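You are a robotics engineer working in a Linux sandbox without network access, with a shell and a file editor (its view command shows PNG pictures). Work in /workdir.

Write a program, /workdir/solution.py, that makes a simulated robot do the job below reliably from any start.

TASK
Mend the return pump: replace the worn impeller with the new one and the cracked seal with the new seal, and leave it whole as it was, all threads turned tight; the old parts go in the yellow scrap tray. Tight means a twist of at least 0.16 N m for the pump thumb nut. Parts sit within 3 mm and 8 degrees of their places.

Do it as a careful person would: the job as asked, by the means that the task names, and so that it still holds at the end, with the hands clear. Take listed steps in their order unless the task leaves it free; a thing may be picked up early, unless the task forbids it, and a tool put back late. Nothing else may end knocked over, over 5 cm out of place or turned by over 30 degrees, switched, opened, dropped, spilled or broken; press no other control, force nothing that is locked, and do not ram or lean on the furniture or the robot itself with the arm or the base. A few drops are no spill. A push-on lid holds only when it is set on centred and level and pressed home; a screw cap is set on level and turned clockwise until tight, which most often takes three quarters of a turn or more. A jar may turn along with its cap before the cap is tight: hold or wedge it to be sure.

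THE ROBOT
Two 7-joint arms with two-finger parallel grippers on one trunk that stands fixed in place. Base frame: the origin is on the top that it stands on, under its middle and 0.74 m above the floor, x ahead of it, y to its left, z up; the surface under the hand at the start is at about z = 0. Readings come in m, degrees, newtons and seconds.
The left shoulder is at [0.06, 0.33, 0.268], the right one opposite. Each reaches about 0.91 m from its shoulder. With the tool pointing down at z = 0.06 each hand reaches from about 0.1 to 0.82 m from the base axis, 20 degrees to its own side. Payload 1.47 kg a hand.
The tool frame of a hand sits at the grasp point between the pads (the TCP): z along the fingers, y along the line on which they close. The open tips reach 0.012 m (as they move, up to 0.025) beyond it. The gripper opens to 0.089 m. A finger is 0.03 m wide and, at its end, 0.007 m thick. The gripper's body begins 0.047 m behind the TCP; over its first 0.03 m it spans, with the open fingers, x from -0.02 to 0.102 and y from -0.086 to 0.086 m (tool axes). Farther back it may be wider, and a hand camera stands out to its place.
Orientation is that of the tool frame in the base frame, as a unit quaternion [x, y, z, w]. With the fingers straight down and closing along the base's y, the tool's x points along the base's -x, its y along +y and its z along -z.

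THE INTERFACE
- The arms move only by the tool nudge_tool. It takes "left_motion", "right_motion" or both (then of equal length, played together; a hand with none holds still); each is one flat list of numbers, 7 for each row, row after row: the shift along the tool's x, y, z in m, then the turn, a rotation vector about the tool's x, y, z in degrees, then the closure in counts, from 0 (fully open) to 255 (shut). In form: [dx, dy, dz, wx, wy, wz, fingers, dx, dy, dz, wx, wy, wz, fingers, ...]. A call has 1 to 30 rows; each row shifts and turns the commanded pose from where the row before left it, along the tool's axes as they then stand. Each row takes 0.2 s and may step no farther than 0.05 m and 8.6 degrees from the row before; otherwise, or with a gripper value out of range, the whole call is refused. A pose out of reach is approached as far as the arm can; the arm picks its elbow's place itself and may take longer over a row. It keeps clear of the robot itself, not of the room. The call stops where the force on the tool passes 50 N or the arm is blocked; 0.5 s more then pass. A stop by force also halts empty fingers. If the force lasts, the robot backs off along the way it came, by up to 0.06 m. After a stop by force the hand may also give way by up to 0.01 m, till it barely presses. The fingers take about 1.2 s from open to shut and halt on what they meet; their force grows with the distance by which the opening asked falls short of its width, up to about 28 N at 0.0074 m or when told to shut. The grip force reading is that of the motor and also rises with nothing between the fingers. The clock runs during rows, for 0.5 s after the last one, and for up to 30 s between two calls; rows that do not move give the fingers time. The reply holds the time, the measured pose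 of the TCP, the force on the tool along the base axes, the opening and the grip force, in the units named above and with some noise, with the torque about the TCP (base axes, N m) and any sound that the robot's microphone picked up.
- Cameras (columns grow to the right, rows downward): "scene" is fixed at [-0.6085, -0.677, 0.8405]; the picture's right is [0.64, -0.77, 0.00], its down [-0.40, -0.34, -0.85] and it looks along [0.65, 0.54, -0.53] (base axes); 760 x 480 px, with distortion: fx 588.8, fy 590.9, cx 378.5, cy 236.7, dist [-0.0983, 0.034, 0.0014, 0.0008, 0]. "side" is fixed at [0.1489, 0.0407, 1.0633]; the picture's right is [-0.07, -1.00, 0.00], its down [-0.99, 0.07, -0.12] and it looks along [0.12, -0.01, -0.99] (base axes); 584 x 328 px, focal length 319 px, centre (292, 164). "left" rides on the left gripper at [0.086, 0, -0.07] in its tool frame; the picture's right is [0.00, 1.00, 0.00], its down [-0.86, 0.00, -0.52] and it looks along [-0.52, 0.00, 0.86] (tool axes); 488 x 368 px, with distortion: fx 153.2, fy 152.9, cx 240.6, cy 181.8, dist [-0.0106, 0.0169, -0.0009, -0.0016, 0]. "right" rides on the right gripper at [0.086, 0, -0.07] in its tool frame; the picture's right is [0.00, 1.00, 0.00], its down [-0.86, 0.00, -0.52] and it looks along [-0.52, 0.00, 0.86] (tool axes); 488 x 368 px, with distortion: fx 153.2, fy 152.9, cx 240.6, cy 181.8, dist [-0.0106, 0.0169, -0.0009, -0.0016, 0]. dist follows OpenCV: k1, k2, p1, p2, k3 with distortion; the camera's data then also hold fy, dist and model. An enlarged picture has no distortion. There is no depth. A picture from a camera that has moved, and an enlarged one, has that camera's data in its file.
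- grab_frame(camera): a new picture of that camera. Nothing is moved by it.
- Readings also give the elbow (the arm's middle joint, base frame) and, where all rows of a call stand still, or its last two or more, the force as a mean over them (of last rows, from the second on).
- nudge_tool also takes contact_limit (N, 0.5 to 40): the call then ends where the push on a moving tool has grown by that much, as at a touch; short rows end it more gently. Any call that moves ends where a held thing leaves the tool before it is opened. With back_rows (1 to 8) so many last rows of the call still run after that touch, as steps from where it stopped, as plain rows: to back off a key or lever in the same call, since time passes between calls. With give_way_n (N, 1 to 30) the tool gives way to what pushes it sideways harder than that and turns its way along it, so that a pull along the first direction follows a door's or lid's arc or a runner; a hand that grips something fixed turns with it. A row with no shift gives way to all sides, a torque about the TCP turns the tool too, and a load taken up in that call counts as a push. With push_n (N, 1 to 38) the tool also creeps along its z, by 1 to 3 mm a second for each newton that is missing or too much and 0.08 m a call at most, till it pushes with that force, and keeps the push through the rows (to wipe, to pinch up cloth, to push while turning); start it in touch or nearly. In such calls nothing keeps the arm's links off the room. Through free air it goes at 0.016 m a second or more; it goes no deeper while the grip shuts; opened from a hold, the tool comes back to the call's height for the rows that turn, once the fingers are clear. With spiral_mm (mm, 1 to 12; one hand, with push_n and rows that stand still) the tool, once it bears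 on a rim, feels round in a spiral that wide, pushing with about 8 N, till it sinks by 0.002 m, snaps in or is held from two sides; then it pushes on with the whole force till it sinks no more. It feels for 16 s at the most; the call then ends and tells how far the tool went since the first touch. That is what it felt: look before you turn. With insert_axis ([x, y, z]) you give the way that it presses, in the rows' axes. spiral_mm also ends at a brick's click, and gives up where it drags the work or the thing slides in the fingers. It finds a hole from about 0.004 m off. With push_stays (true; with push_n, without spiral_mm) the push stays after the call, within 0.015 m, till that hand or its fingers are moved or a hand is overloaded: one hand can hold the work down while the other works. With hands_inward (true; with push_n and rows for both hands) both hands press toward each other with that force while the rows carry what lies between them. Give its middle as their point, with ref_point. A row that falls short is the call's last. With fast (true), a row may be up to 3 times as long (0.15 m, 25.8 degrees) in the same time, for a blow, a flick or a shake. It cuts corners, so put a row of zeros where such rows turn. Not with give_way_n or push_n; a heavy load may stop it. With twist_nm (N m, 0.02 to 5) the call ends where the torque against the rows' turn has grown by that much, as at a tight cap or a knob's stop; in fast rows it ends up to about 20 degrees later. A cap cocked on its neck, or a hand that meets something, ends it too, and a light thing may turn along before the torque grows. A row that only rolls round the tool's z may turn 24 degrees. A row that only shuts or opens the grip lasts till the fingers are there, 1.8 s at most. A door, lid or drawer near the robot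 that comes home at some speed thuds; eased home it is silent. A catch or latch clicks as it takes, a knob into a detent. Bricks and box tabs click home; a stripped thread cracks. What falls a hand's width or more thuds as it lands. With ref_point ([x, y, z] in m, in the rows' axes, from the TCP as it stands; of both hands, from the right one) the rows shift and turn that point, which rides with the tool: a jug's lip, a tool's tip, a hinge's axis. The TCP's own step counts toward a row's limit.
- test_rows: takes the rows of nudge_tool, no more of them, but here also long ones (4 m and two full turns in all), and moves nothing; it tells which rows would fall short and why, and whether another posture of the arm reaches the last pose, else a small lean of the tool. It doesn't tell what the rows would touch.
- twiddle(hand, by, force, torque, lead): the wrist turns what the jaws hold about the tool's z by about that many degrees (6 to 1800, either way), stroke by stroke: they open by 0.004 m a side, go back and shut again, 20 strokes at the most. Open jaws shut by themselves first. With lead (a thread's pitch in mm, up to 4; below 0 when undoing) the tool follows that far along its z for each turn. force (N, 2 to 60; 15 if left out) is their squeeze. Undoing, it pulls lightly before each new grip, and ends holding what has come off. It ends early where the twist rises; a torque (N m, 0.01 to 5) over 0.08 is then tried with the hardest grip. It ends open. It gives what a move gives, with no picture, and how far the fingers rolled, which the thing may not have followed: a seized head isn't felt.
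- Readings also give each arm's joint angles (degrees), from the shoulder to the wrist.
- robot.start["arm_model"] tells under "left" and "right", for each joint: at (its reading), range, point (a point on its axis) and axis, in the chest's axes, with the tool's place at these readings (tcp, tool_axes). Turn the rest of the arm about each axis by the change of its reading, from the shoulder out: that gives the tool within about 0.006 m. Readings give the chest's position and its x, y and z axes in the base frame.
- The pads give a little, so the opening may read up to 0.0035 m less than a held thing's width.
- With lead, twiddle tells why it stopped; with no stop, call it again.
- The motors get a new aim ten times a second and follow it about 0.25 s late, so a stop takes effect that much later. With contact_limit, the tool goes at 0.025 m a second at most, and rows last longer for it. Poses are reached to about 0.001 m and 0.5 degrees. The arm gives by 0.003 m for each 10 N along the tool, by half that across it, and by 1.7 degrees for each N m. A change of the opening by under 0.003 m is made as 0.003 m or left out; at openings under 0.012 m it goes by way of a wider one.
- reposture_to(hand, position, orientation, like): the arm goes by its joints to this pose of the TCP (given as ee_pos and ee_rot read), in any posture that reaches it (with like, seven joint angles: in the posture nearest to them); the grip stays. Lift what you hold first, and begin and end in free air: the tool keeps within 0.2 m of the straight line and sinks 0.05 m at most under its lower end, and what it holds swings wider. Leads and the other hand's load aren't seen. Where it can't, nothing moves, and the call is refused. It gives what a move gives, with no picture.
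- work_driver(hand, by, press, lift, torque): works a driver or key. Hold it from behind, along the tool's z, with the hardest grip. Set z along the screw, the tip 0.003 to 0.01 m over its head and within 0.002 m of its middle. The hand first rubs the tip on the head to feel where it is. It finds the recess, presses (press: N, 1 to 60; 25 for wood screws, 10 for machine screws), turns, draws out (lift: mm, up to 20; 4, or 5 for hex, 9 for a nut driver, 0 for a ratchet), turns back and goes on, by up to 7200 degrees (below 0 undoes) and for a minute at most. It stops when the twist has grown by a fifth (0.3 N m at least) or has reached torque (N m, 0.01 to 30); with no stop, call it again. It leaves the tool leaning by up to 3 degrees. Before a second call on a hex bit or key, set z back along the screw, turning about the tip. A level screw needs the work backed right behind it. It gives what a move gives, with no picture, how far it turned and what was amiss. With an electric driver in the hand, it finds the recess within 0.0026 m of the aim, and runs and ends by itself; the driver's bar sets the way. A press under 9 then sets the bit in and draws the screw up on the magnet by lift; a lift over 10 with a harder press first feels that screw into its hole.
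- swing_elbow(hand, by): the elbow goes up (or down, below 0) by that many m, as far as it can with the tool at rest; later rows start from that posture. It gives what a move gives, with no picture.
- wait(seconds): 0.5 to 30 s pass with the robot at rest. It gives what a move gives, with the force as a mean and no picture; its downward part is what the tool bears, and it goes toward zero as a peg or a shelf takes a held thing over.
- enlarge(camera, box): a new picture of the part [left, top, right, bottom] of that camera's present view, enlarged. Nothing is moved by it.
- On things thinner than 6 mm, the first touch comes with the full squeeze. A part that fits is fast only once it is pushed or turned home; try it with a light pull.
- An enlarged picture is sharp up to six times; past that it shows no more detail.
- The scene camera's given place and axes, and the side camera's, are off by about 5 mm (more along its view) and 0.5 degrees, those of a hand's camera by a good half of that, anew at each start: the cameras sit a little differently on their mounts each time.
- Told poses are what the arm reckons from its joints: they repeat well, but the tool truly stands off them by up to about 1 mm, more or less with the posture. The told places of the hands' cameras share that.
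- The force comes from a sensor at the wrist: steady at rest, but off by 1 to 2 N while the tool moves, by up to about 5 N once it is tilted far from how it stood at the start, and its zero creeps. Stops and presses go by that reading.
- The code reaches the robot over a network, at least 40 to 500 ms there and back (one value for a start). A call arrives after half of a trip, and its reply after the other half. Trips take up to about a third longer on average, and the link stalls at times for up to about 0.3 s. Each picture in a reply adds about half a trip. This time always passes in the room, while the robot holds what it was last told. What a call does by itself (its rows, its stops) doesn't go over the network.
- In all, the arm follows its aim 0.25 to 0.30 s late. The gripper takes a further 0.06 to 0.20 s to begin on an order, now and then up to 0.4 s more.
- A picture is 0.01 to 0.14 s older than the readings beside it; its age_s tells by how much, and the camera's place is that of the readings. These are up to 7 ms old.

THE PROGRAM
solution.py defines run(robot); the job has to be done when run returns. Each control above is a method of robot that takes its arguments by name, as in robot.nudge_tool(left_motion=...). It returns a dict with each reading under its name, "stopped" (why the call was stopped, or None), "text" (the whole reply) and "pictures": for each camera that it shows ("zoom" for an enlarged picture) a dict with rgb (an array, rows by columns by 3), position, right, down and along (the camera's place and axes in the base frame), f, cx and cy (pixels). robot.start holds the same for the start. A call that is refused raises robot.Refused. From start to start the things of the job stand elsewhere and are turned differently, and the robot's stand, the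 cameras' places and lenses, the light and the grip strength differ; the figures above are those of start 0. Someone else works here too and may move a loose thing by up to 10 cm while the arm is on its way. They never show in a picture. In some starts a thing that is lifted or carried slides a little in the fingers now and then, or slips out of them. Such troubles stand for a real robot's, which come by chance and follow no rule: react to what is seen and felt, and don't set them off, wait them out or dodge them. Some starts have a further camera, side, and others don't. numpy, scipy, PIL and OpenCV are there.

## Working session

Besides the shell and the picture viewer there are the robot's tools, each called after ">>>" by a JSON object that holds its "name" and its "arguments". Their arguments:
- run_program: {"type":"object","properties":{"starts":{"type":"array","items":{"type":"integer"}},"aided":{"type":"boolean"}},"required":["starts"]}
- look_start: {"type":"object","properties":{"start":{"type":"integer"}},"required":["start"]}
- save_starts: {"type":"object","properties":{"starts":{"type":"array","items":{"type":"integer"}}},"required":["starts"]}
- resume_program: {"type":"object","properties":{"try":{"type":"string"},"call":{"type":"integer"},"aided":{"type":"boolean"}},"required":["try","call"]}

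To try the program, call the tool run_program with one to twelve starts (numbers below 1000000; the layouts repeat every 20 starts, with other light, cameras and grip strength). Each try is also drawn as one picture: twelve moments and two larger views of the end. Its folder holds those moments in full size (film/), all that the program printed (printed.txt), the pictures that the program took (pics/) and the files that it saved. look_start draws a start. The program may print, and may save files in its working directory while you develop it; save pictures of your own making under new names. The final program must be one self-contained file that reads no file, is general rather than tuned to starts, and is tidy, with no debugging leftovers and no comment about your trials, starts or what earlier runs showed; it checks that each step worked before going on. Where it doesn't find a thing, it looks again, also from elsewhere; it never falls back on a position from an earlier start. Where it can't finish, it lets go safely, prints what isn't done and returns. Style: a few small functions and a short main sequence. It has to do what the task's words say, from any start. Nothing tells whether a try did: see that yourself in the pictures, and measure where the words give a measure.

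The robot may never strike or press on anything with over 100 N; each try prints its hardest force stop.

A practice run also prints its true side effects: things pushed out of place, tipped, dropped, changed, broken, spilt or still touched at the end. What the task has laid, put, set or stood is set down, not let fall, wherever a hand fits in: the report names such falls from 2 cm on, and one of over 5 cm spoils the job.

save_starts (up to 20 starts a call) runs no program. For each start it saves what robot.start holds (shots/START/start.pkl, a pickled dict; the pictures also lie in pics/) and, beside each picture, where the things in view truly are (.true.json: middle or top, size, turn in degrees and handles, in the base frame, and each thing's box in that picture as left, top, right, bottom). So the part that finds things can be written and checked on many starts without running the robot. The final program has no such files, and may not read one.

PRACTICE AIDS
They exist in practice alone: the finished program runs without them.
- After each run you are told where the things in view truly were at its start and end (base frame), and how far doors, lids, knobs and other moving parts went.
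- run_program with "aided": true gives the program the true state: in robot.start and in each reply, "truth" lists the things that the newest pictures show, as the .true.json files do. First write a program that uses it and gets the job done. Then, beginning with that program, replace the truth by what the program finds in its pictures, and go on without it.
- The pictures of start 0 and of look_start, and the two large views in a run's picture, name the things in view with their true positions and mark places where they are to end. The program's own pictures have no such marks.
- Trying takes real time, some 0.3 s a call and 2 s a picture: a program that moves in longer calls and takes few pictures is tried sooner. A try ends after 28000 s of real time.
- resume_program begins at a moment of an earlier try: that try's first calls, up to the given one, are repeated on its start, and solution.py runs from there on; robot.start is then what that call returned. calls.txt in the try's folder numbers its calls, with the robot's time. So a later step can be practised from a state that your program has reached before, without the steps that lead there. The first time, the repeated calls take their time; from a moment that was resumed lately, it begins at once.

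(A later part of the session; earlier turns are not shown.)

```bash
cd /workdir; ls; wc -l src/*; cat build.sh; cat src/a_base.py src/b_arm.py
```

```text
__pycache__
body.py
build.sh
geo.py
lg
lib0.py
mont.py
old
pics
resume.sh
runs
shots
solution.py
src
start0
summ.py
v
  101 src/a_base.py
  163 src/b_arm.py
  290 src/c_see.py
   79 src/c_shape.py
  256 src/d_bench.py
  132 src/e_find.py
  403 src/f_steps.py
   17 src/o_arr.py
   15 src/o_fit.py
   37 src/o_holes.py
   12 src/o_table.py
   26 src/off.py
   50 src/t_collect.py
   56 src/t_drop.py
   41 src/t_post.py
   33 src/t_reach.py
   21 src/t_seal.py
   16 src/t_torque.py
   26 src/t_tw.py
   70 src/z_dev.py
 1844 total
#!/bin/bash
cd /workdir
if [ "$1" = final ]; then cat src/[a-h]_*.py | grep -v '#D$' > solution.py; else cat src/[a-h]_*.py $1 src/z_dev.py > solution.py; fi
python3 -m py_compile solution.py && wc -l solution.py
"""Mend the return pump: new impeller and seal in, old ones to the scrap tray, nuts tight."""
from collections import namedtuple
from functools import cache
from itertools import islice, product

import cv2
import numpy as np
from scipy.ndimage import map_coordinates
from scipy.optimize import least_squares
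from scipy.spatial.transform import Rotation

UP = np.array([0.0, 0.0, 1.0])

# The robot (m).
SHOULDERS = {"left": np.array([0.06, 0.33, 0.268]), "right": np.array([0.06, -0.33, 0.268])}
WRIST_LENGTH, NEAREST, FARTHEST = 0.268, 0.24, 0.715
FULL_GAP, TIP_REACH = 0.0888, 0.025
CAMERA_IN_TOOL = np.array([0.086, 0.0, -0.07])
CAMERA_AXES = np.array([[0.0, -0.857, -0.515], [1.0, 0.0, 0.0], [0.0, -0.515, 0.857]])
ROBOT_POSTS = [((0.06, 0.33), 0.065, 0.4), ((0.06, -0.33), 0.065, 0.4), ((0.0, 0.0), 0.055, 0.13)]
TRAVEL_Z, SURVEY_Z = 0.20, 0.34

# The parts (m).
STUD_SPAN, STUD_TOP = 0.096, 0.119
NUT_TOP, NUT_HEIGHT, NUT_HOLE = 0.126, 0.017, 0.0033
THREAD, THREAD_TURN, STROKE, TIGHT, FIRM = 0.006, 2160, 220, 0.2, 0.3
EAR_TOP, EAR_HEIGHT, EAR_HOLE = 0.109, 0.026, 0.0035
IMPELLER_TOP, IMPELLER_HEIGHT = 0.096, 0.052
SEAL_SEAT, SEAL_RADIUS = 0.0805, 0.024
TRAY_HALF, TRAY_FLOOR, TRAY_RIM, TRAY_WALL = np.array([0.08, 0.05]), 0.004, 0.03, 0.007

# The search: stations of the right hand (x, y, yaw), and patches (colour, z, inner, outer, least share).
SURVEYS = [[(0.42, 0.0, -90), (0.2, 0.12, 10)], [(0.35, 0.12, -150), (0.5, -0.1, -30), (0.3, 0.05, 20)]]
SEAL_PATCH = "red", 0.02, 0.02, 0.028, 0.08
IMPELLER_PATCH = "blue", 0.04, 0, 0.018, 0.1
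TRAY_PATCH = "yellow", 0.015, 0, 0.08, 0.2
CLEAR_FIT, FAIR_FIT, MOST_TRIES = 0.42, 0.35, 8


class Trouble(Exception):
    """A step did not work."""


# ---------------------------------------------------------------- geometry

def turn(axis, degrees):
    return Rotation.from_euler(axis, degrees, degrees=True).as_matrix()


def pointing_down(yaw):
    """Axes of a tool that points down; its camera looks toward the heading yaw."""
    return turn("z", yaw) @ np.diag([-1.0, 1.0, -1.0])


def unit(v):
    return v / np.linalg.norm(v, axis=-1, keepdims=True)


def heading(v):
    return float(np.degrees(np.arctan2(v[1], v[0])))


def toward(degrees):
    return turn("z", degrees)[:, 0]


def yaw_of(axes):
    return heading(axes[:, 1]) - 90


def wrap(degrees, period=360):
    return (degrees + period / 2) % period - period / 2


def tilt_of(axes):
    return float(np.degrees(np.arccos(np.clip(axes[2, 2], -1, 1))))


def at(p, z):
    return np.array([p[0], p[1], z])


def raised(pose, by):
    return pose[0] + by * UP, pose[1]


def placed(pose, hold):
    """The tool's pose for a part in this pose that is held that way."""
    return pose[0] + pose[1] @ hold[0], pose[1] @ hold[1]


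def apart(p, q):
    return float(np.hypot(p[0] - q[0], p[1] - q[1]))


def rotvec(matrix):
    return Rotation.from_matrix(matrix).as_rotvec()


def rotmat(vector):
    return Rotation.from_rotvec(vector).as_matrix()


# ---------------------------------------------------------------- one arm

class Arm:
    """One arm with its gripper and camera. A pose is a pair: the TCP and the tool's axes."""

    def __init__(self, robot, side):
        self.robot, self.side, self.shoulder = robot, side, SHOULDERS[side]
        self.sign = 1 if side == "right" else -1
        self.reply = robot.start
        self.aim, self.gap_asked = self.pose(), FULL_GAP
        self.mount, self.studs, self.resting, self.load = np.zeros(6), None, False, None

    def read(self, name):
        return np.array(self.reply[f"{self.side}_{name}"], float)

    def pose(self):
        return self.read("ee_pos"), Rotation.from_quat(self.read("ee_rot")).as_matrix()

    def gap(self):
        return float(self.read("finger_gap"))

    def bearing(self, p):
        return heading(p - self.shoulder)

    def wrist_of(self, pose):
        """Where the wrist stands from the shoulder, and its roll: 0 with the camera outward."""
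        wrist = pose[0] - WRIST_LENGTH * pose[1][:, 2] - self.shoulder
        return wrist, wrap(heading(wrist) + 180 - yaw_of(pose[1]))

    def upright(self, p, roll=0):
        return np.array(p, float), pointing_down(self.bearing(p) + 180 - roll)

    def over(self, pose, z=TRAVEL_Z, nearest=NEAREST):
        """The pose taken to height z, and shifted into reach if it has to be."""
        p, axes = at(pose[0], z), pose[1]
        wrist = self.wrist_of((p, axes))[0]
        radius = np.hypot(*wrist[:2])
        wanted = np.clip(radius, nearest, np.sqrt((FARTHEST - 0.01) ** 2 - wrist[2] ** 2))
        return p + toward(heading(wrist)) * (wanted - radius), axes

    def strain(self, pose):
        """0 for a pose that is easy on the arm, rising to infinity at its limits."""
        wrist, roll = self.wrist_of(pose)
        excess = np.array([(0.36 - np.hypot(*wrist[:2])) / (0.36 - NEAREST),
                           (np.linalg.norm(wrist) - 0.6) / (FARTHEST - 0.6), (abs(roll) - 30) / 115])
        return np.inf if excess.max() > 1 else float(np.sum(np.maximum(excess, 0) ** 2))

    def path(self, goals, step):
        """Poses through the goals, round the arm's own base and within the wrist's range."""
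        poses, roll = [], self.sign * self.read("joint angles")[6]
        for (p0, r0), (p1, r1) in zip([self.aim] + goals, goals):
            spin = wrap(yaw_of(r1) - yaw_of(r0))
            roll += wrap(self.bearing(p1) - self.bearing(p0)) - spin
            if abs(roll) > 195:
                spin, roll = spin + 360 * np.sign(roll), roll - 360 * np.sign(roll)
            tilt = rotvec(r0.T @ turn("z", -spin) @ r1)
            least = min(0.28, apart(p0, self.shoulder), apart(p1, self.shoulder))
            line = [p + toward(self.bearing(p)) * max(0, least - apart(p, self.shoulder))
                    for p in np.linspace(p0, p1, 41)]
            length = np.r_[0, np.cumsum(np.linalg.norm(np.diff(line, axis=0), axis=1) + 1e-9)]
            count = max(length[-1] / step, (abs(spin) + np.degrees(np.linalg.norm(tilt))) / 8.3, 1)
            poses.append([(np.array([np.interp(t * length[-1], length, c) for c in np.transpose(line)]),
                           turn("z", t * spin) @ r0 @ rotmat(t * tilt))
                          for t in np.linspace(0, 1, int(np.ceil(count)) + 1)[1:]])
        return poses

    def rows(self, poses, gap=None):
        counts = np.clip(255 * (1 - (self.gap_asked if gap is None else gap) / FULL_GAP), 0, 255)
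        flat = []
        for (p0, r0), (p1, r1) in zip([self.aim] + poses, poses):
            flat += [*(r0.T @ (p1 - p0)), *np.degrees(rotvec(r0.T @ r1)), counts]
        return {f"{self.side}_motion": [float(v) for v in flat]}

    def can_reach(self, goals, gap=None):
        poses = [pose for leg in self.path(goals, 0.04) for pose in leg[::-max(3, len(leg) // 4)][::-1]]
        try:
            return "fall short" not in self.robot.test_rows(**self.rows(poses, gap))["text"]
        except self.robot.Refused:
            return False

    def follow(self, poses, **limits):
        """Go through the poses; returns why the arm stopped, or None."""
        for i in range(0, len(poses), 30):
            part = poses[i:i + 30]
            self.reply = self.robot.nudge_tool(**self.rows(part), **limits)
            if self.reply["stopped"] or "push_n" in limits:
                self.aim = self.pose()
                return self.reply["stopped"]
            self.aim = part[-1]
        if np.linalg.norm(self.read("force")) < 2.5:
            (p, r), (p_true, r_true) = self.aim, self.pose()
            share = 0.4 if np.linalg.norm(p_true - p) < 0.0015 else 1
            self.aim = p + share * (p_true - p), r @ rotmat(share * rotvec(r.T @ r_true))
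        return None

    def go(self, pose, step=0.04):
        """Move through free air."""
        stopped = self.follow(self.path([pose], step)[0])
        if stopped or np.linalg.norm(self.pose()[0] - pose[0]) > 0.012:
            raise Trouble(f"the {self.side} arm did not get through: {stopped or 'it fell short'}")

    def settle(self, pose):
        """Move through free air, to a fraction of a millimetre."""
        for _ in range(3):
            self.go(pose)
            if apart(self.pose()[0], pose[0]) < 0.0005:
                break

    def touch(self, pose, force=3, step=0.003):
        """Move toward the pose until something is felt; returns the height then left over it."""
        self.follow(self.path([pose], step)[0], contact_limit=force)
        return self.pose()[0][2] - pose[0][2]

    def rise(self, z=TRAVEL_Z):
        """Straight up out of the work, then on to the height z."""
        if self.aim[0][2] < 0.12:
            self.go(raised(self.aim, 0.05), 0.015)
        if self.aim[0][2] < z - 0.005:
            self.go(self.over(self.aim, z, 0), 0.02)

    def jump(self, pose):
        """Go by the joints to a pose high in free air, with the elbow up; returns whether it could."""
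        wrist, roll = self.wrist_of(pose)
        try:
            self.reply = self.robot.reposture_to(
                hand=self.side, position=pose[0].tolist(), orientation=Rotation.from_matrix(pose[1]).as_quat().tolist(),
                like=[self.sign * heading(wrist), 0, 0, 100, 0, 80, self.sign * roll])
        except self.robot.Refused:
            return False
        self.aim, self.resting = self.pose(), False
        return not self.reply["stopped"]

    def rest(self):
        """Stand the arm up, out of the other one's way."""
        if not self.resting:
            self.rise(SURVEY_Z - 0.04)
            p, axes = self.upright(at(self.shoulder + 0.48 * toward(25 * self.sign), 0.85))
            self.resting = self.jump((p, axes @ turn("y", 70)))

    def fingers(self, gap):
        self.gap_asked = gap
        self.follow([self.aim])
        return self.gap()

    def twiddle(self, degrees, **limits):
        """Turn a nut along its thread with the hardest grip; returns what the robot tells of it."""
        self.reply = self.robot.twiddle(hand=self.side, by=degrees, force=60, lead=float(np.sign(degrees)), **limits)
        self.aim, self.gap_asked = self.pose(), 0 if self.read("grasp_force") > 5 else self.gap()
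        return self.reply["text"]

    def look(self, p=None, radius=None):
        """A picture of the surroundings of p, or of all that the camera sees."""
        box = np.array([0, 0, 488, 368])
        if p is not None:
            tcp, axes = self.pose()
            x, y, z = CAMERA_AXES.T @ (axes.T @ (p - tcp) - CAMERA_IN_TOOL)
            half = np.minimum(153 * radius / max(z, 0.01) * np.array([4 / 3, 1]), [244, 184])
            middle = np.clip(np.array([241, 182]) + 153 * np.array([x, y]) / z, half, box[2:] - half)
            box = np.r_[middle - half, middle + half]
        reply = self.robot.enlarge(camera=self.side, box=[int(v) for v in box])
        return View(reply["pictures"]["zoom"], self.mount)
```

```bash
cd /workdir; cat src/c_see.py src/c_shape.py
```

```text
# ---------------------------------------------------------------- pictures

class View:
    """A hand camera's picture. mount is how far that camera sits off its told place."""

    def __init__(self, picture, mount):
        self.rgb = picture["rgb"].astype(np.float32)
        self.f, self.centre = picture["f"], np.array([picture["cx"], picture["cy"]])
        self.place, self.mount = np.array(picture["position"], float), mount
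        self.axes = rotmat(rotvec(np.transpose([picture[k] for k in ("right", "down", "along")])))
        self.light = np.log(self.rgb.mean(axis=2) + 8)

    def camera(self):
        return self.place + self.axes @ self.mount[:3], self.axes @ rotmat(self.mount[3:])

    def pixels(self, points):
        place, axes = self.camera()
        local = (points - place) @ axes
        return self.centre + self.f * local[..., :2] / np.maximum(local[..., 2:], 1e-3)

    def on_level(self, pixel, z):
        place, axes = self.camera()
        ray = (pixel - self.centre) / self.f @ axes[:, :2].T + axes[:, 2]
        return place + ray * (z - place[2]) / ray[..., 2:]

    def sample(self, image, points):
        uv = self.pixels(points).astype(np.float32)
        return cv2.remap(image, uv[..., 0], uv[..., 1], cv2.INTER_LINEAR, None, cv2.BORDER_REPLICATE)

    def rescaled(self, p, ratio):
        """Where a thing seen at p is, if it is truly ratio times as large."""
        return self.camera()[0] + (p - self.camera()[0]) * ratio

    def covers(self, points):
        uv = self.pixels(points)
        return (uv > 1).all(-1) & (uv < np.array(self.light.shape[::-1]) - 2).all(-1)

    def shows(self, points):
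        """Which points lie in the picture and not behind the open gripper."""
        x, y = np.moveaxis((self.pixels(points) - self.centre) / self.f, -1, 0)
        finger = (y > 0.13) & (abs(x) > 0.36) & (abs(x) < 0.42 + 1.7 * y)
        return self.covers(points) & ~finger & (y < 0.78)

    def slope(self):
        return np.hypot(*np.gradient(cv2.GaussianBlur(self.light, (0, 0), 1.0)))

    def new_edges(self, before):
        """1 where this picture has an edge and an earlier one from the same place has none."""
        pixels = np.moveaxis(np.indices(self.light.shape)[::-1], 0, -1)
        old = before.sample(cv2.dilate(before.slope(), np.ones((3, 3))), self.on_level(pixels, 0))
        return np.clip((self.slope() - old) / 0.025 - 0.3, 0, 1)

    def edges(self, blur):
        """The way that the edges run at each pixel, as the cosine and sine of twice its angle."""
        gy, gx = np.gradient(cv2.GaussianBlur(np.log(self.rgb + 8), (0, 0), 1.2), axis=(0, 1))
        doubled = np.stack([gx * gx - gy * gy, 2 * gx * gy], axis=-1).sum(axis=2)
        return cv2.GaussianBlur(doubled / ((gx * gx + gy * gy).sum(axis=2, keepdims=True) + 0.001), (0, 0), blur)

    def coloured(self, colour):
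        r, g, b = np.moveaxis(np.log(cv2.GaussianBlur(self.rgb, (0, 0), 0.7) + 6), 2, 0)
        margin = {"red": np.minimum(r - g, r - b) - 0.6,
                  "blue": np.minimum(b - r - 0.4, b - g - 0.15),
                  "yellow": np.minimum(g - b - 0.8, 0.55 - (r - g))}[colour]
        return np.clip(0.5 + margin * 4, 0, 1)


def grid(middle, half, step):
    """Points on a level square; the first index runs along x, the second along y."""
    ticks = np.arange(-round(half / step), round(half / step) + 1) * step
    x, y = np.meshgrid(ticks, ticks, indexing="ij")
    return middle + np.stack([x, y, 0 * x], axis=-1)


def band(inner, outer, step):
    """A kernel that averages over a ring."""
    size = np.linalg.norm(grid(np.zeros(3), outer + step, step), axis=-1)
    kernel = np.clip((outer - size) / step + 0.5, 0, 1) * np.clip((size - inner) / step + 0.5 + (inner == 0), 0, 1)
    return (kernel / kernel.sum()).astype(np.float32)


def mean_over(image, inner, outer, step):
    return cv2.filter2D(image.astype(np.float32), -1, band(inner, outer, step))


def peaks(score, points, least, spacing, most=8):
    """The best places of a score map, best first."""
    found, score = [], score.copy()
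    while len(found) < most and score.max() > least:
        found.append(points[np.unravel_index(score.argmax(), score.shape)])
        score[np.linalg.norm(points - found[-1], axis=-1) < spacing] = -np.inf
    return found


def hole_score(view, points, radius):
    """About 1 at the middle of a dark round hole of this radius in an even face, whatever the light."""
    step = points[1, 0, 0] - points[0, 0, 0]
    light = cv2.GaussianBlur(view.sample(view.light, points), (0, 0), max(1, 0.0003 / step))
    slope = np.array(np.gradient(light, step))
    slope /= np.hypot(*slope) + 30
    kernel = band(radius - 0.0004, radius + 0.0004, step)
    out = grid(np.zeros(3), step * (len(kernel) // 2), step) / radius
    mean, square = (mean_over(image, 1.5 * radius, 2 * radius, step) for image in (light, light ** 2))
    rim = sum(cv2.filter2D(slope[k], -1, (kernel * out[..., k]).astype(np.float32)) for k in (0, 1))
    return rim - 1.5 * np.sqrt(abs(square - mean ** 2))


SPOKES = np.array([toward(angle) for angle in range(0, 360, 6)])


def circle_through(points, clear, middle, radius):
    """Middle and radius of the level circle through the clear points, and the share that fits."""
    def miss(c):
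        return (np.linalg.norm(points[:, :2] - c[:2], axis=1) - c[2]) * clear / 0.0001

    c = np.r_[middle[:2], radius]
    for width in (5, 1.5):
        c = least_squares(miss, c, loss="cauchy", f_scale=width, x_scale=0.001).x
    return at(c, middle[2]), c[2], float(np.mean(clear & (abs(miss(c)) < 3)))


def fit_circle(view, middle, radius, reach):
    """The level circle near this one where it gets lighter outward."""
    ticks = np.linspace(radius - reach, radius + reach, 81)
    light = np.exp(view.sample(view.light, middle + SPOKES[:, None] * ticks[:, None]))
    rise = np.gradient(cv2.GaussianBlur(light, (0, 1), 0.00015 / (reach / 40)), axis=1)
    clear = rise.max(axis=1) > 0.25 * np.percentile(rise.max(axis=1), 70)
    return circle_through(middle + SPOKES * ticks[rise.argmax(axis=1)][:, None], clear, middle, radius)


def find_holes(view, middle, half, radius):
    """Middles of the dark round holes of this radius in even faces on the level of middle, nearest first."""
    points = grid(middle, half, 0.0004)
    found = []
    for guess in peaks(hole_score(view, points, radius) * view.covers(points), points, 0.45, 0.01):
        centre, size, share = fit_circle(view, guess, radius, 0.0012)
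        face = view.sample(view.light, centre + SPOKES[None] * 1.8 * radius)
        if share > 0.7 and abs(size / radius - 1) < 0.2 and np.ptp(np.percentile(face, [5, 95])) < 0.5:
            found.append(centre)
    return sorted(found, key=lambda p: apart(p, middle))


def find_hole_pair(view, middle, half, radius):
    """Two holes as far apart as the studs, or None."""
    holes = find_holes(view, middle, half, radius)
    pairs = [(p, q) for i, p in enumerate(holes) for q in holes[:i] if abs(apart(p, q) / STUD_SPAN - 1) < 0.08]
    return np.array(min(pairs, key=lambda pair: apart(sum(pair) / 2, middle))) if pairs else None


def patch_near(view, colour, middle, half, inner, outer, least):
    """Where a ring or disc near middle has most of this colour, or None."""
    points = grid(middle, half + outer, 0.001)
    mask = view.sample(view.coloured(colour), points) * view.covers(points)
    return next(iter(peaks(mean_over(mask, inner, outer, 0.001), points, least, outer, 1)), None)


def see_seal(view, guess, half):
    """The middle of the red ring; its size tells its height."""
    middle = patch_near(view, "red", guess, half, 0.02, 0.028, 0.25)
    ticks, red = np.linspace(0.012, 0.036, 97), view.coloured("red")
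    for _ in range(3):
        if middle is None:
            return None
        runs = view.sample(red, middle + SPOKES[:, None] * ticks[:, None])
        width = runs.sum(axis=1) * (ticks[1] - ticks[0])
        line = middle + SPOKES * (runs @ ticks / (runs.sum(axis=1) + 1e-6))[:, None]
        middle, radius, share = circle_through(line, (width > 0.005) & (width < 0.012), middle, SEAL_RADIUS)
        middle = view.rescaled(middle, SEAL_RADIUS / radius) if 0.015 < radius < 0.035 else None
    return middle if share > 0.4 else None


def fit_star(view, guess, half):
    """The hub of an impeller's eight vanes on the level of guess, and how clearly they show."""
    step = 0.0004
    points = grid(guess, half + 0.02, step)
    light = cv2.GaussianBlur(view.sample(np.log(view.rgb.max(axis=2) + 8), points), (0, 0), 1)
    x, y, _ = np.moveaxis(grid(np.zeros(3), 0.018, step), -1, 0)
    size, scores = np.hypot(x, y), []
    for phase in range(0, 45, 3):
        off = size * np.sin(np.radians(wrap(np.degrees(np.arctan2(y, x)) - phase, 45))) / 0.0012
        ridge = (1 - off ** 2) * np.exp(-off ** 2 / 2)
        inside = (size > 0.006) & (size < 0.017)
        kernel = (ridge - ridge[inside].mean()) * inside
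        scores.append(cv2.filter2D(light, -1, (kernel / abs(kernel).sum()).astype(np.float32)))
    score = np.max(scores, axis=0) * (np.linalg.norm(points - guess, axis=-1) < half)
    weight = np.maximum(score - 0.9 * score.max(), 0)
    return np.tensordot(weight, points, 2) / (weight.sum() + 1e-12), float(score.max())


def see_impeller(view, guess, half):
    """The hub of the blue impeller, if it stands upright."""
    middle = patch_near(view, "blue", guess - 0.006 * UP, half, 0, 0.018, 0.3)
    if middle is None:
        return None
    hub, clearness = fit_star(view, at(middle, guess[2]), 0.012)
    note("star", hub, clearness)  #D
    return hub if clearness > 0.14 else None


def see_nut(view, guess, half):
    """The hole in the top of a nut."""
    return next(iter(find_holes(view, guess, half, NUT_HOLE)), None)


def see_ears(view, guess, half):
    """The holes in the cover's ears; their distance tells their height."""
    ears = find_hole_pair(view, guess, half + STUD_SPAN / 2, EAR_HOLE)
    return None if ears is None else view.rescaled(ears, STUD_SPAN / apart(*ears))


def see_tray(view, guess, half):
    """The middle of the yellow tray's rim and the heading of its long side."""
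    points = grid(at(guess, TRAY_RIM), half + 0.1, 0.001)
    mask = (view.sample(view.coloured("yellow"), points) * view.covers(points) > 0.5).astype(np.uint8)
    outlines = cv2.findContours(cv2.morphologyEx(mask, cv2.MORPH_OPEN, np.ones((3, 3))),
                                cv2.RETR_EXTERNAL, cv2.CHAIN_APPROX_NONE)[0]
    if not outlines:
        return None
    (j, i), sides, angle = cv2.minAreaRect(max(outlines, key=cv2.contourArea))
    if np.abs(np.sort(sides)[::-1] * 0.001 - 2 * TRAY_HALF).max() > 0.02:
        return None
    return points[0, 0] + 0.001 * np.array([i, j, 0]), (90 if sides[0] > sides[1] else 0) - angle


class Survey:
    """What wide views from above tell of the table: where things are and where it is free."""

    STEP = 0.004

    def __init__(self, views, stations):
        self.views, self.stations = views, stations
        self.points = grid(np.array([0.45, 0.0, 0.0]), 0.56, self.STEP)
        seen = np.array([v.shows(self.points) for v in views])
        edges = np.array([self.busy(v) for v in views])
        self.robot = self.near([(p, radius) for p, radius, _ in ROBOT_POSTS])
        self.clutter = ((edges & seen).sum(axis=0) > (~edges & seen).sum(axis=0)) & ~self.robot
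        self.room = self.distance_to(self.clutter | self.robot | ~seen.any(axis=0))

    def near(self, discs):
        return np.any([np.linalg.norm(self.points - at(p, 0), axis=-1) < radius for p, radius in discs], axis=0)

    def distance_to(self, mask):
        return cv2.distanceTransform((~mask).astype(np.uint8), cv2.DIST_L2, 5) * self.STEP

    def closed(self, mask, radius):
        disc = (band(0, radius, self.STEP) > 0).astype(np.uint8)
        return cv2.morphologyEx(mask.astype(np.uint8), cv2.MORPH_CLOSE, disc) > 0

    def busy(self, view):
        return self.closed(view.sample(view.slope(), self.points) > 0.028, 0.026)

    def heights(self, known):
        """A bound on the height of the clutter outside the known discs: wide things may be tall."""
        return np.minimum(1.3 * self.distance_to(~self.closed(self.clutter & ~self.near(known), 0.04)), 0.27)

    def value_at(self, image, points):
        cells = np.clip(np.round((points - self.points[0, 0]) / self.STEP).astype(int), 0, len(image) - 1)
        return image[cells[..., 0], cells[..., 1]]

    def merged(self, measure, z):
        """The mean of a measure over the views, on the level z."""
        points = self.points + z * UP
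        seen = np.array([v.shows(points) for v in self.views])
        values = np.array([v.sample(measure(v), points) for v in self.views])
        return (values * seen).sum(axis=0) / (seen.sum(axis=0) + 0.5)

    def patches(self, colour, z, inner, outer, least):
        """Where a ring or disc at height z has this colour, best first."""
        score = mean_over(self.merged(lambda v: v.coloured(colour), z), inner, outer, self.STEP)
        return peaks(score * ~self.robot, self.points + z * UP, least, 2 * outer + 0.02, 3)

    def pumps(self):
        """Places with two light nuts to either side of something dark, best first."""
        light = self.merged(lambda v: v.light - np.median(v.light[:200]), NUT_TOP)
        spot, cells = mean_over(light, 0, 0.012, self.STEP), np.moveaxis(np.indices(light.shape), 0, -1)
        nut = spot - mean_over(light, 0.016, 0.024, self.STEP)
        shifts = [toward(angle)[:2] * STUD_SPAN / 2 / self.STEP for angle in range(0, 180, 5)]
        pair = np.max([np.minimum(*[map_coordinates(nut, np.moveaxis(cells + sign * shift, -1, 0), order=1)
                                    for sign in (1, -1)]) for shift in shifts], axis=0)
        score = np.minimum(pair, -mean_over(light, 0, 0.024, self.STEP))
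        return peaks(score * ~self.robot, self.points + NUT_TOP * UP, 0.1, 0.06, 5)

    def arrivals(self, earlier, radius, known):
        """Where a thing of this radius has turned up since an earlier survey, outside the known discs; best first."""
        fresh = {view: view.new_edges(min(earlier.views, key=lambda v: np.linalg.norm(v.place - view.place)))
                 for view in self.views}
        levels, unknown = np.array([0.008, 0.02, 0.035]), ~self.near(known)
        score = np.array([mean_over(self.merged(fresh.get, z) ** 2 * unknown, 0, radius, self.STEP) for z in levels])
        return peaks(score.max(axis=0), self.points + levels[score.argmax(axis=0)][..., None] * UP, 0.01, radius + 0.02, 5)


# ---------------------------------------------------------------- parts in any pose

class Shape:
    """A part made of cylinders (end, end, radius; in mm) in its own axes. A radius below 0 is a bore."""

    EYES = 0.27 * unit(np.random.default_rng(0).normal(size=(800, 3)))

    def __init__(self, *cylinders):
        self.cylinders = [(np.array(a) / 1000, np.array(b) / 1000, r / 1000) for a, b, r in cylinders]
        rims, sides = [], []
        for a, b, r in self.cylinders:
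            axis = unit(b - a)
            for angle in np.linspace(0, 2 * np.pi, int(abs(r) * 1200) + 4, endpoint=False):
                out = rotmat(angle * axis) @ unit(np.cross(axis, [1, 0, 0]))
                rims += [(end + abs(r) * out + 0 * self.EYES, np.cross(axis, out)) for end in (a, b)]
            stations = np.linspace(a, b, 2 * int(np.linalg.norm(b - a) / 0.004) * (r > 0) + 1)[1::2]
            sides += [(p + side * unit(np.cross(axis, self.EYES - p)), axis) for p in stations for side in (r, -r)]
        self.rim = np.array([points[0] for points, _ in rims])
        self.middle, self.radius = (self.rim.min(axis=0) + self.rim.max(axis=0)) / 2, np.ptp(self.rim, axis=0).max() / 2
        self.contours = np.stack([points for points, _ in rims + sides], axis=1).astype(np.float32)
        self.along = np.float32([along for _, along in rims + sides])
        rays = unit(self.EYES[:, None] - self.contours)
        self.visible = np.all([self.distance(self.contours + way * rays) > -0.0003
                               for way in np.geomspace(0.002, 0.05, 8)], axis=0)

    def distance(self, points):
        """How far these points, in the part's axes, are outside it."""
        return np.min([np.maximum(np.linalg.norm(np.cross(points - a, unit(b - a)), axis=-1) - r,
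                                  abs((points - (a + b) / 2) @ unit(b - a)) - np.linalg.norm(b - a) / 2)
                       for a, b, r in self.cylinders if r > 0], axis=0)

    def depth(self, axes):
        """How far the part reaches down from its middle when it is turned like this."""
        return -(axes[..., 2, :] @ (self.rim - self.middle).T).min(axis=-1)

    def lying(self, spot, axes):
        """The pose of the part when it rests on this spot, turned like this."""
        return spot + self.depth(axes) * UP - axes @ self.middle, axes

    def match(self, view, edges, places, axes):
        """How well the part's edges lie along those of a picture, for each of these poses."""
        eye, camera = view.camera()
        eyes, turned = np.float32(np.einsum("hi,hij->hj", eye - places, axes)), np.float32(axes.swapaxes(1, 2) @ camera)
        nearest = np.argmax(eyes @ self.EYES.T, axis=1)
        x, y, z = np.moveaxis((self.contours[nearest] - eyes[:, None]) @ turned, 2, 0)
        dx, dy, dz = np.moveaxis(self.along @ turned, 2, 0)
        dx, dy = dx - dz * x / z, dy - dz * y / z
        found = cv2.remap(edges, np.float32(view.centre[0] + view.f * x / z), np.float32(view.centre[1] + view.f * y / z),
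                          cv2.INTER_LINEAR)
        agree = (found[..., 0] * (dy * dy - dx * dx) - found[..., 1] * 2 * dx * dy) / (dx * dx + dy * dy + 1e-6)
        return np.average(agree, axis=1, weights=self.visible[nearest])

    def fit(self, views, guess):
        """The pose with its middle near guess that suits the views best, and how well it does."""
        rng = np.random.default_rng(0)
        axes = Rotation.random(30000 * len(self.cylinders), random_state=0).as_matrix()
        middles = guess + rng.uniform([-1, -1, -0.7], 1, (len(axes), 3)) * min(0.01 + 0.6 * self.radius, 0.026)
        for blur in np.geomspace(0.0008 + 0.05 * self.radius, 0.0004, 14):
            middles[:, 2] = np.maximum(middles[:, 2], self.depth(axes) - 0.001)
            places, score = middles - axes @ self.middle, 0
            for view in views:
                edges = view.edges(blur * view.f / np.linalg.norm(view.place - guess))
                score += np.concatenate([self.match(view, edges, places[i:i + 500], axes[i:i + 500])
                                         for i in range(0, len(axes), 500)]) / len(views)
            best = np.argsort(-score)[:max(40, len(score) // 14)]
            result = (places[best[0]], axes[best[0]]), float(score[best[0]])
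            shake = rng.normal(size=(2, len(best), 8, 3)) * (np.arange(8) > 0)[:, None] * blur * 0.8
            middles = (middles[best, None] + shake[0]).reshape(-1, 3)
            axes = rotmat(shake[1].reshape(-1, 3) / (0.8 * self.radius)) @ np.repeat(axes[best], 8, axis=0)
        return result


NUT = Shape(((0, 0, -11), (0, 0, 0), 12), ((0, 0, -17), (0, 0, -11), 8), ((0, 0, -17), (0, 0, 0), -3.3))
IMPELLER = Shape(((0, 0, -13.5), (0, 0, 0), 18.8), ((0, 0, -52), (0, 0, -13.5), 10))
SEAL = Shape(((0, 0, -2.5), (0, 0, 2.5), 27), ((0, 0, -2.5), (0, 0, 2.5), -21))
COVER = Shape(((0, 0, -26), (0, 0, 0.5), 28.5), ((0, 0, 0.5), (0, 0, 24), 15), ((0, 0, -26), (0, 0, -6), -21.5),
              ((0, -55, -12), (0, -28, -12), 9), ((48, 0, -26), (48, 0, 0), 9), ((-48, 0, -26), (-48, 0, 0), 9))
```

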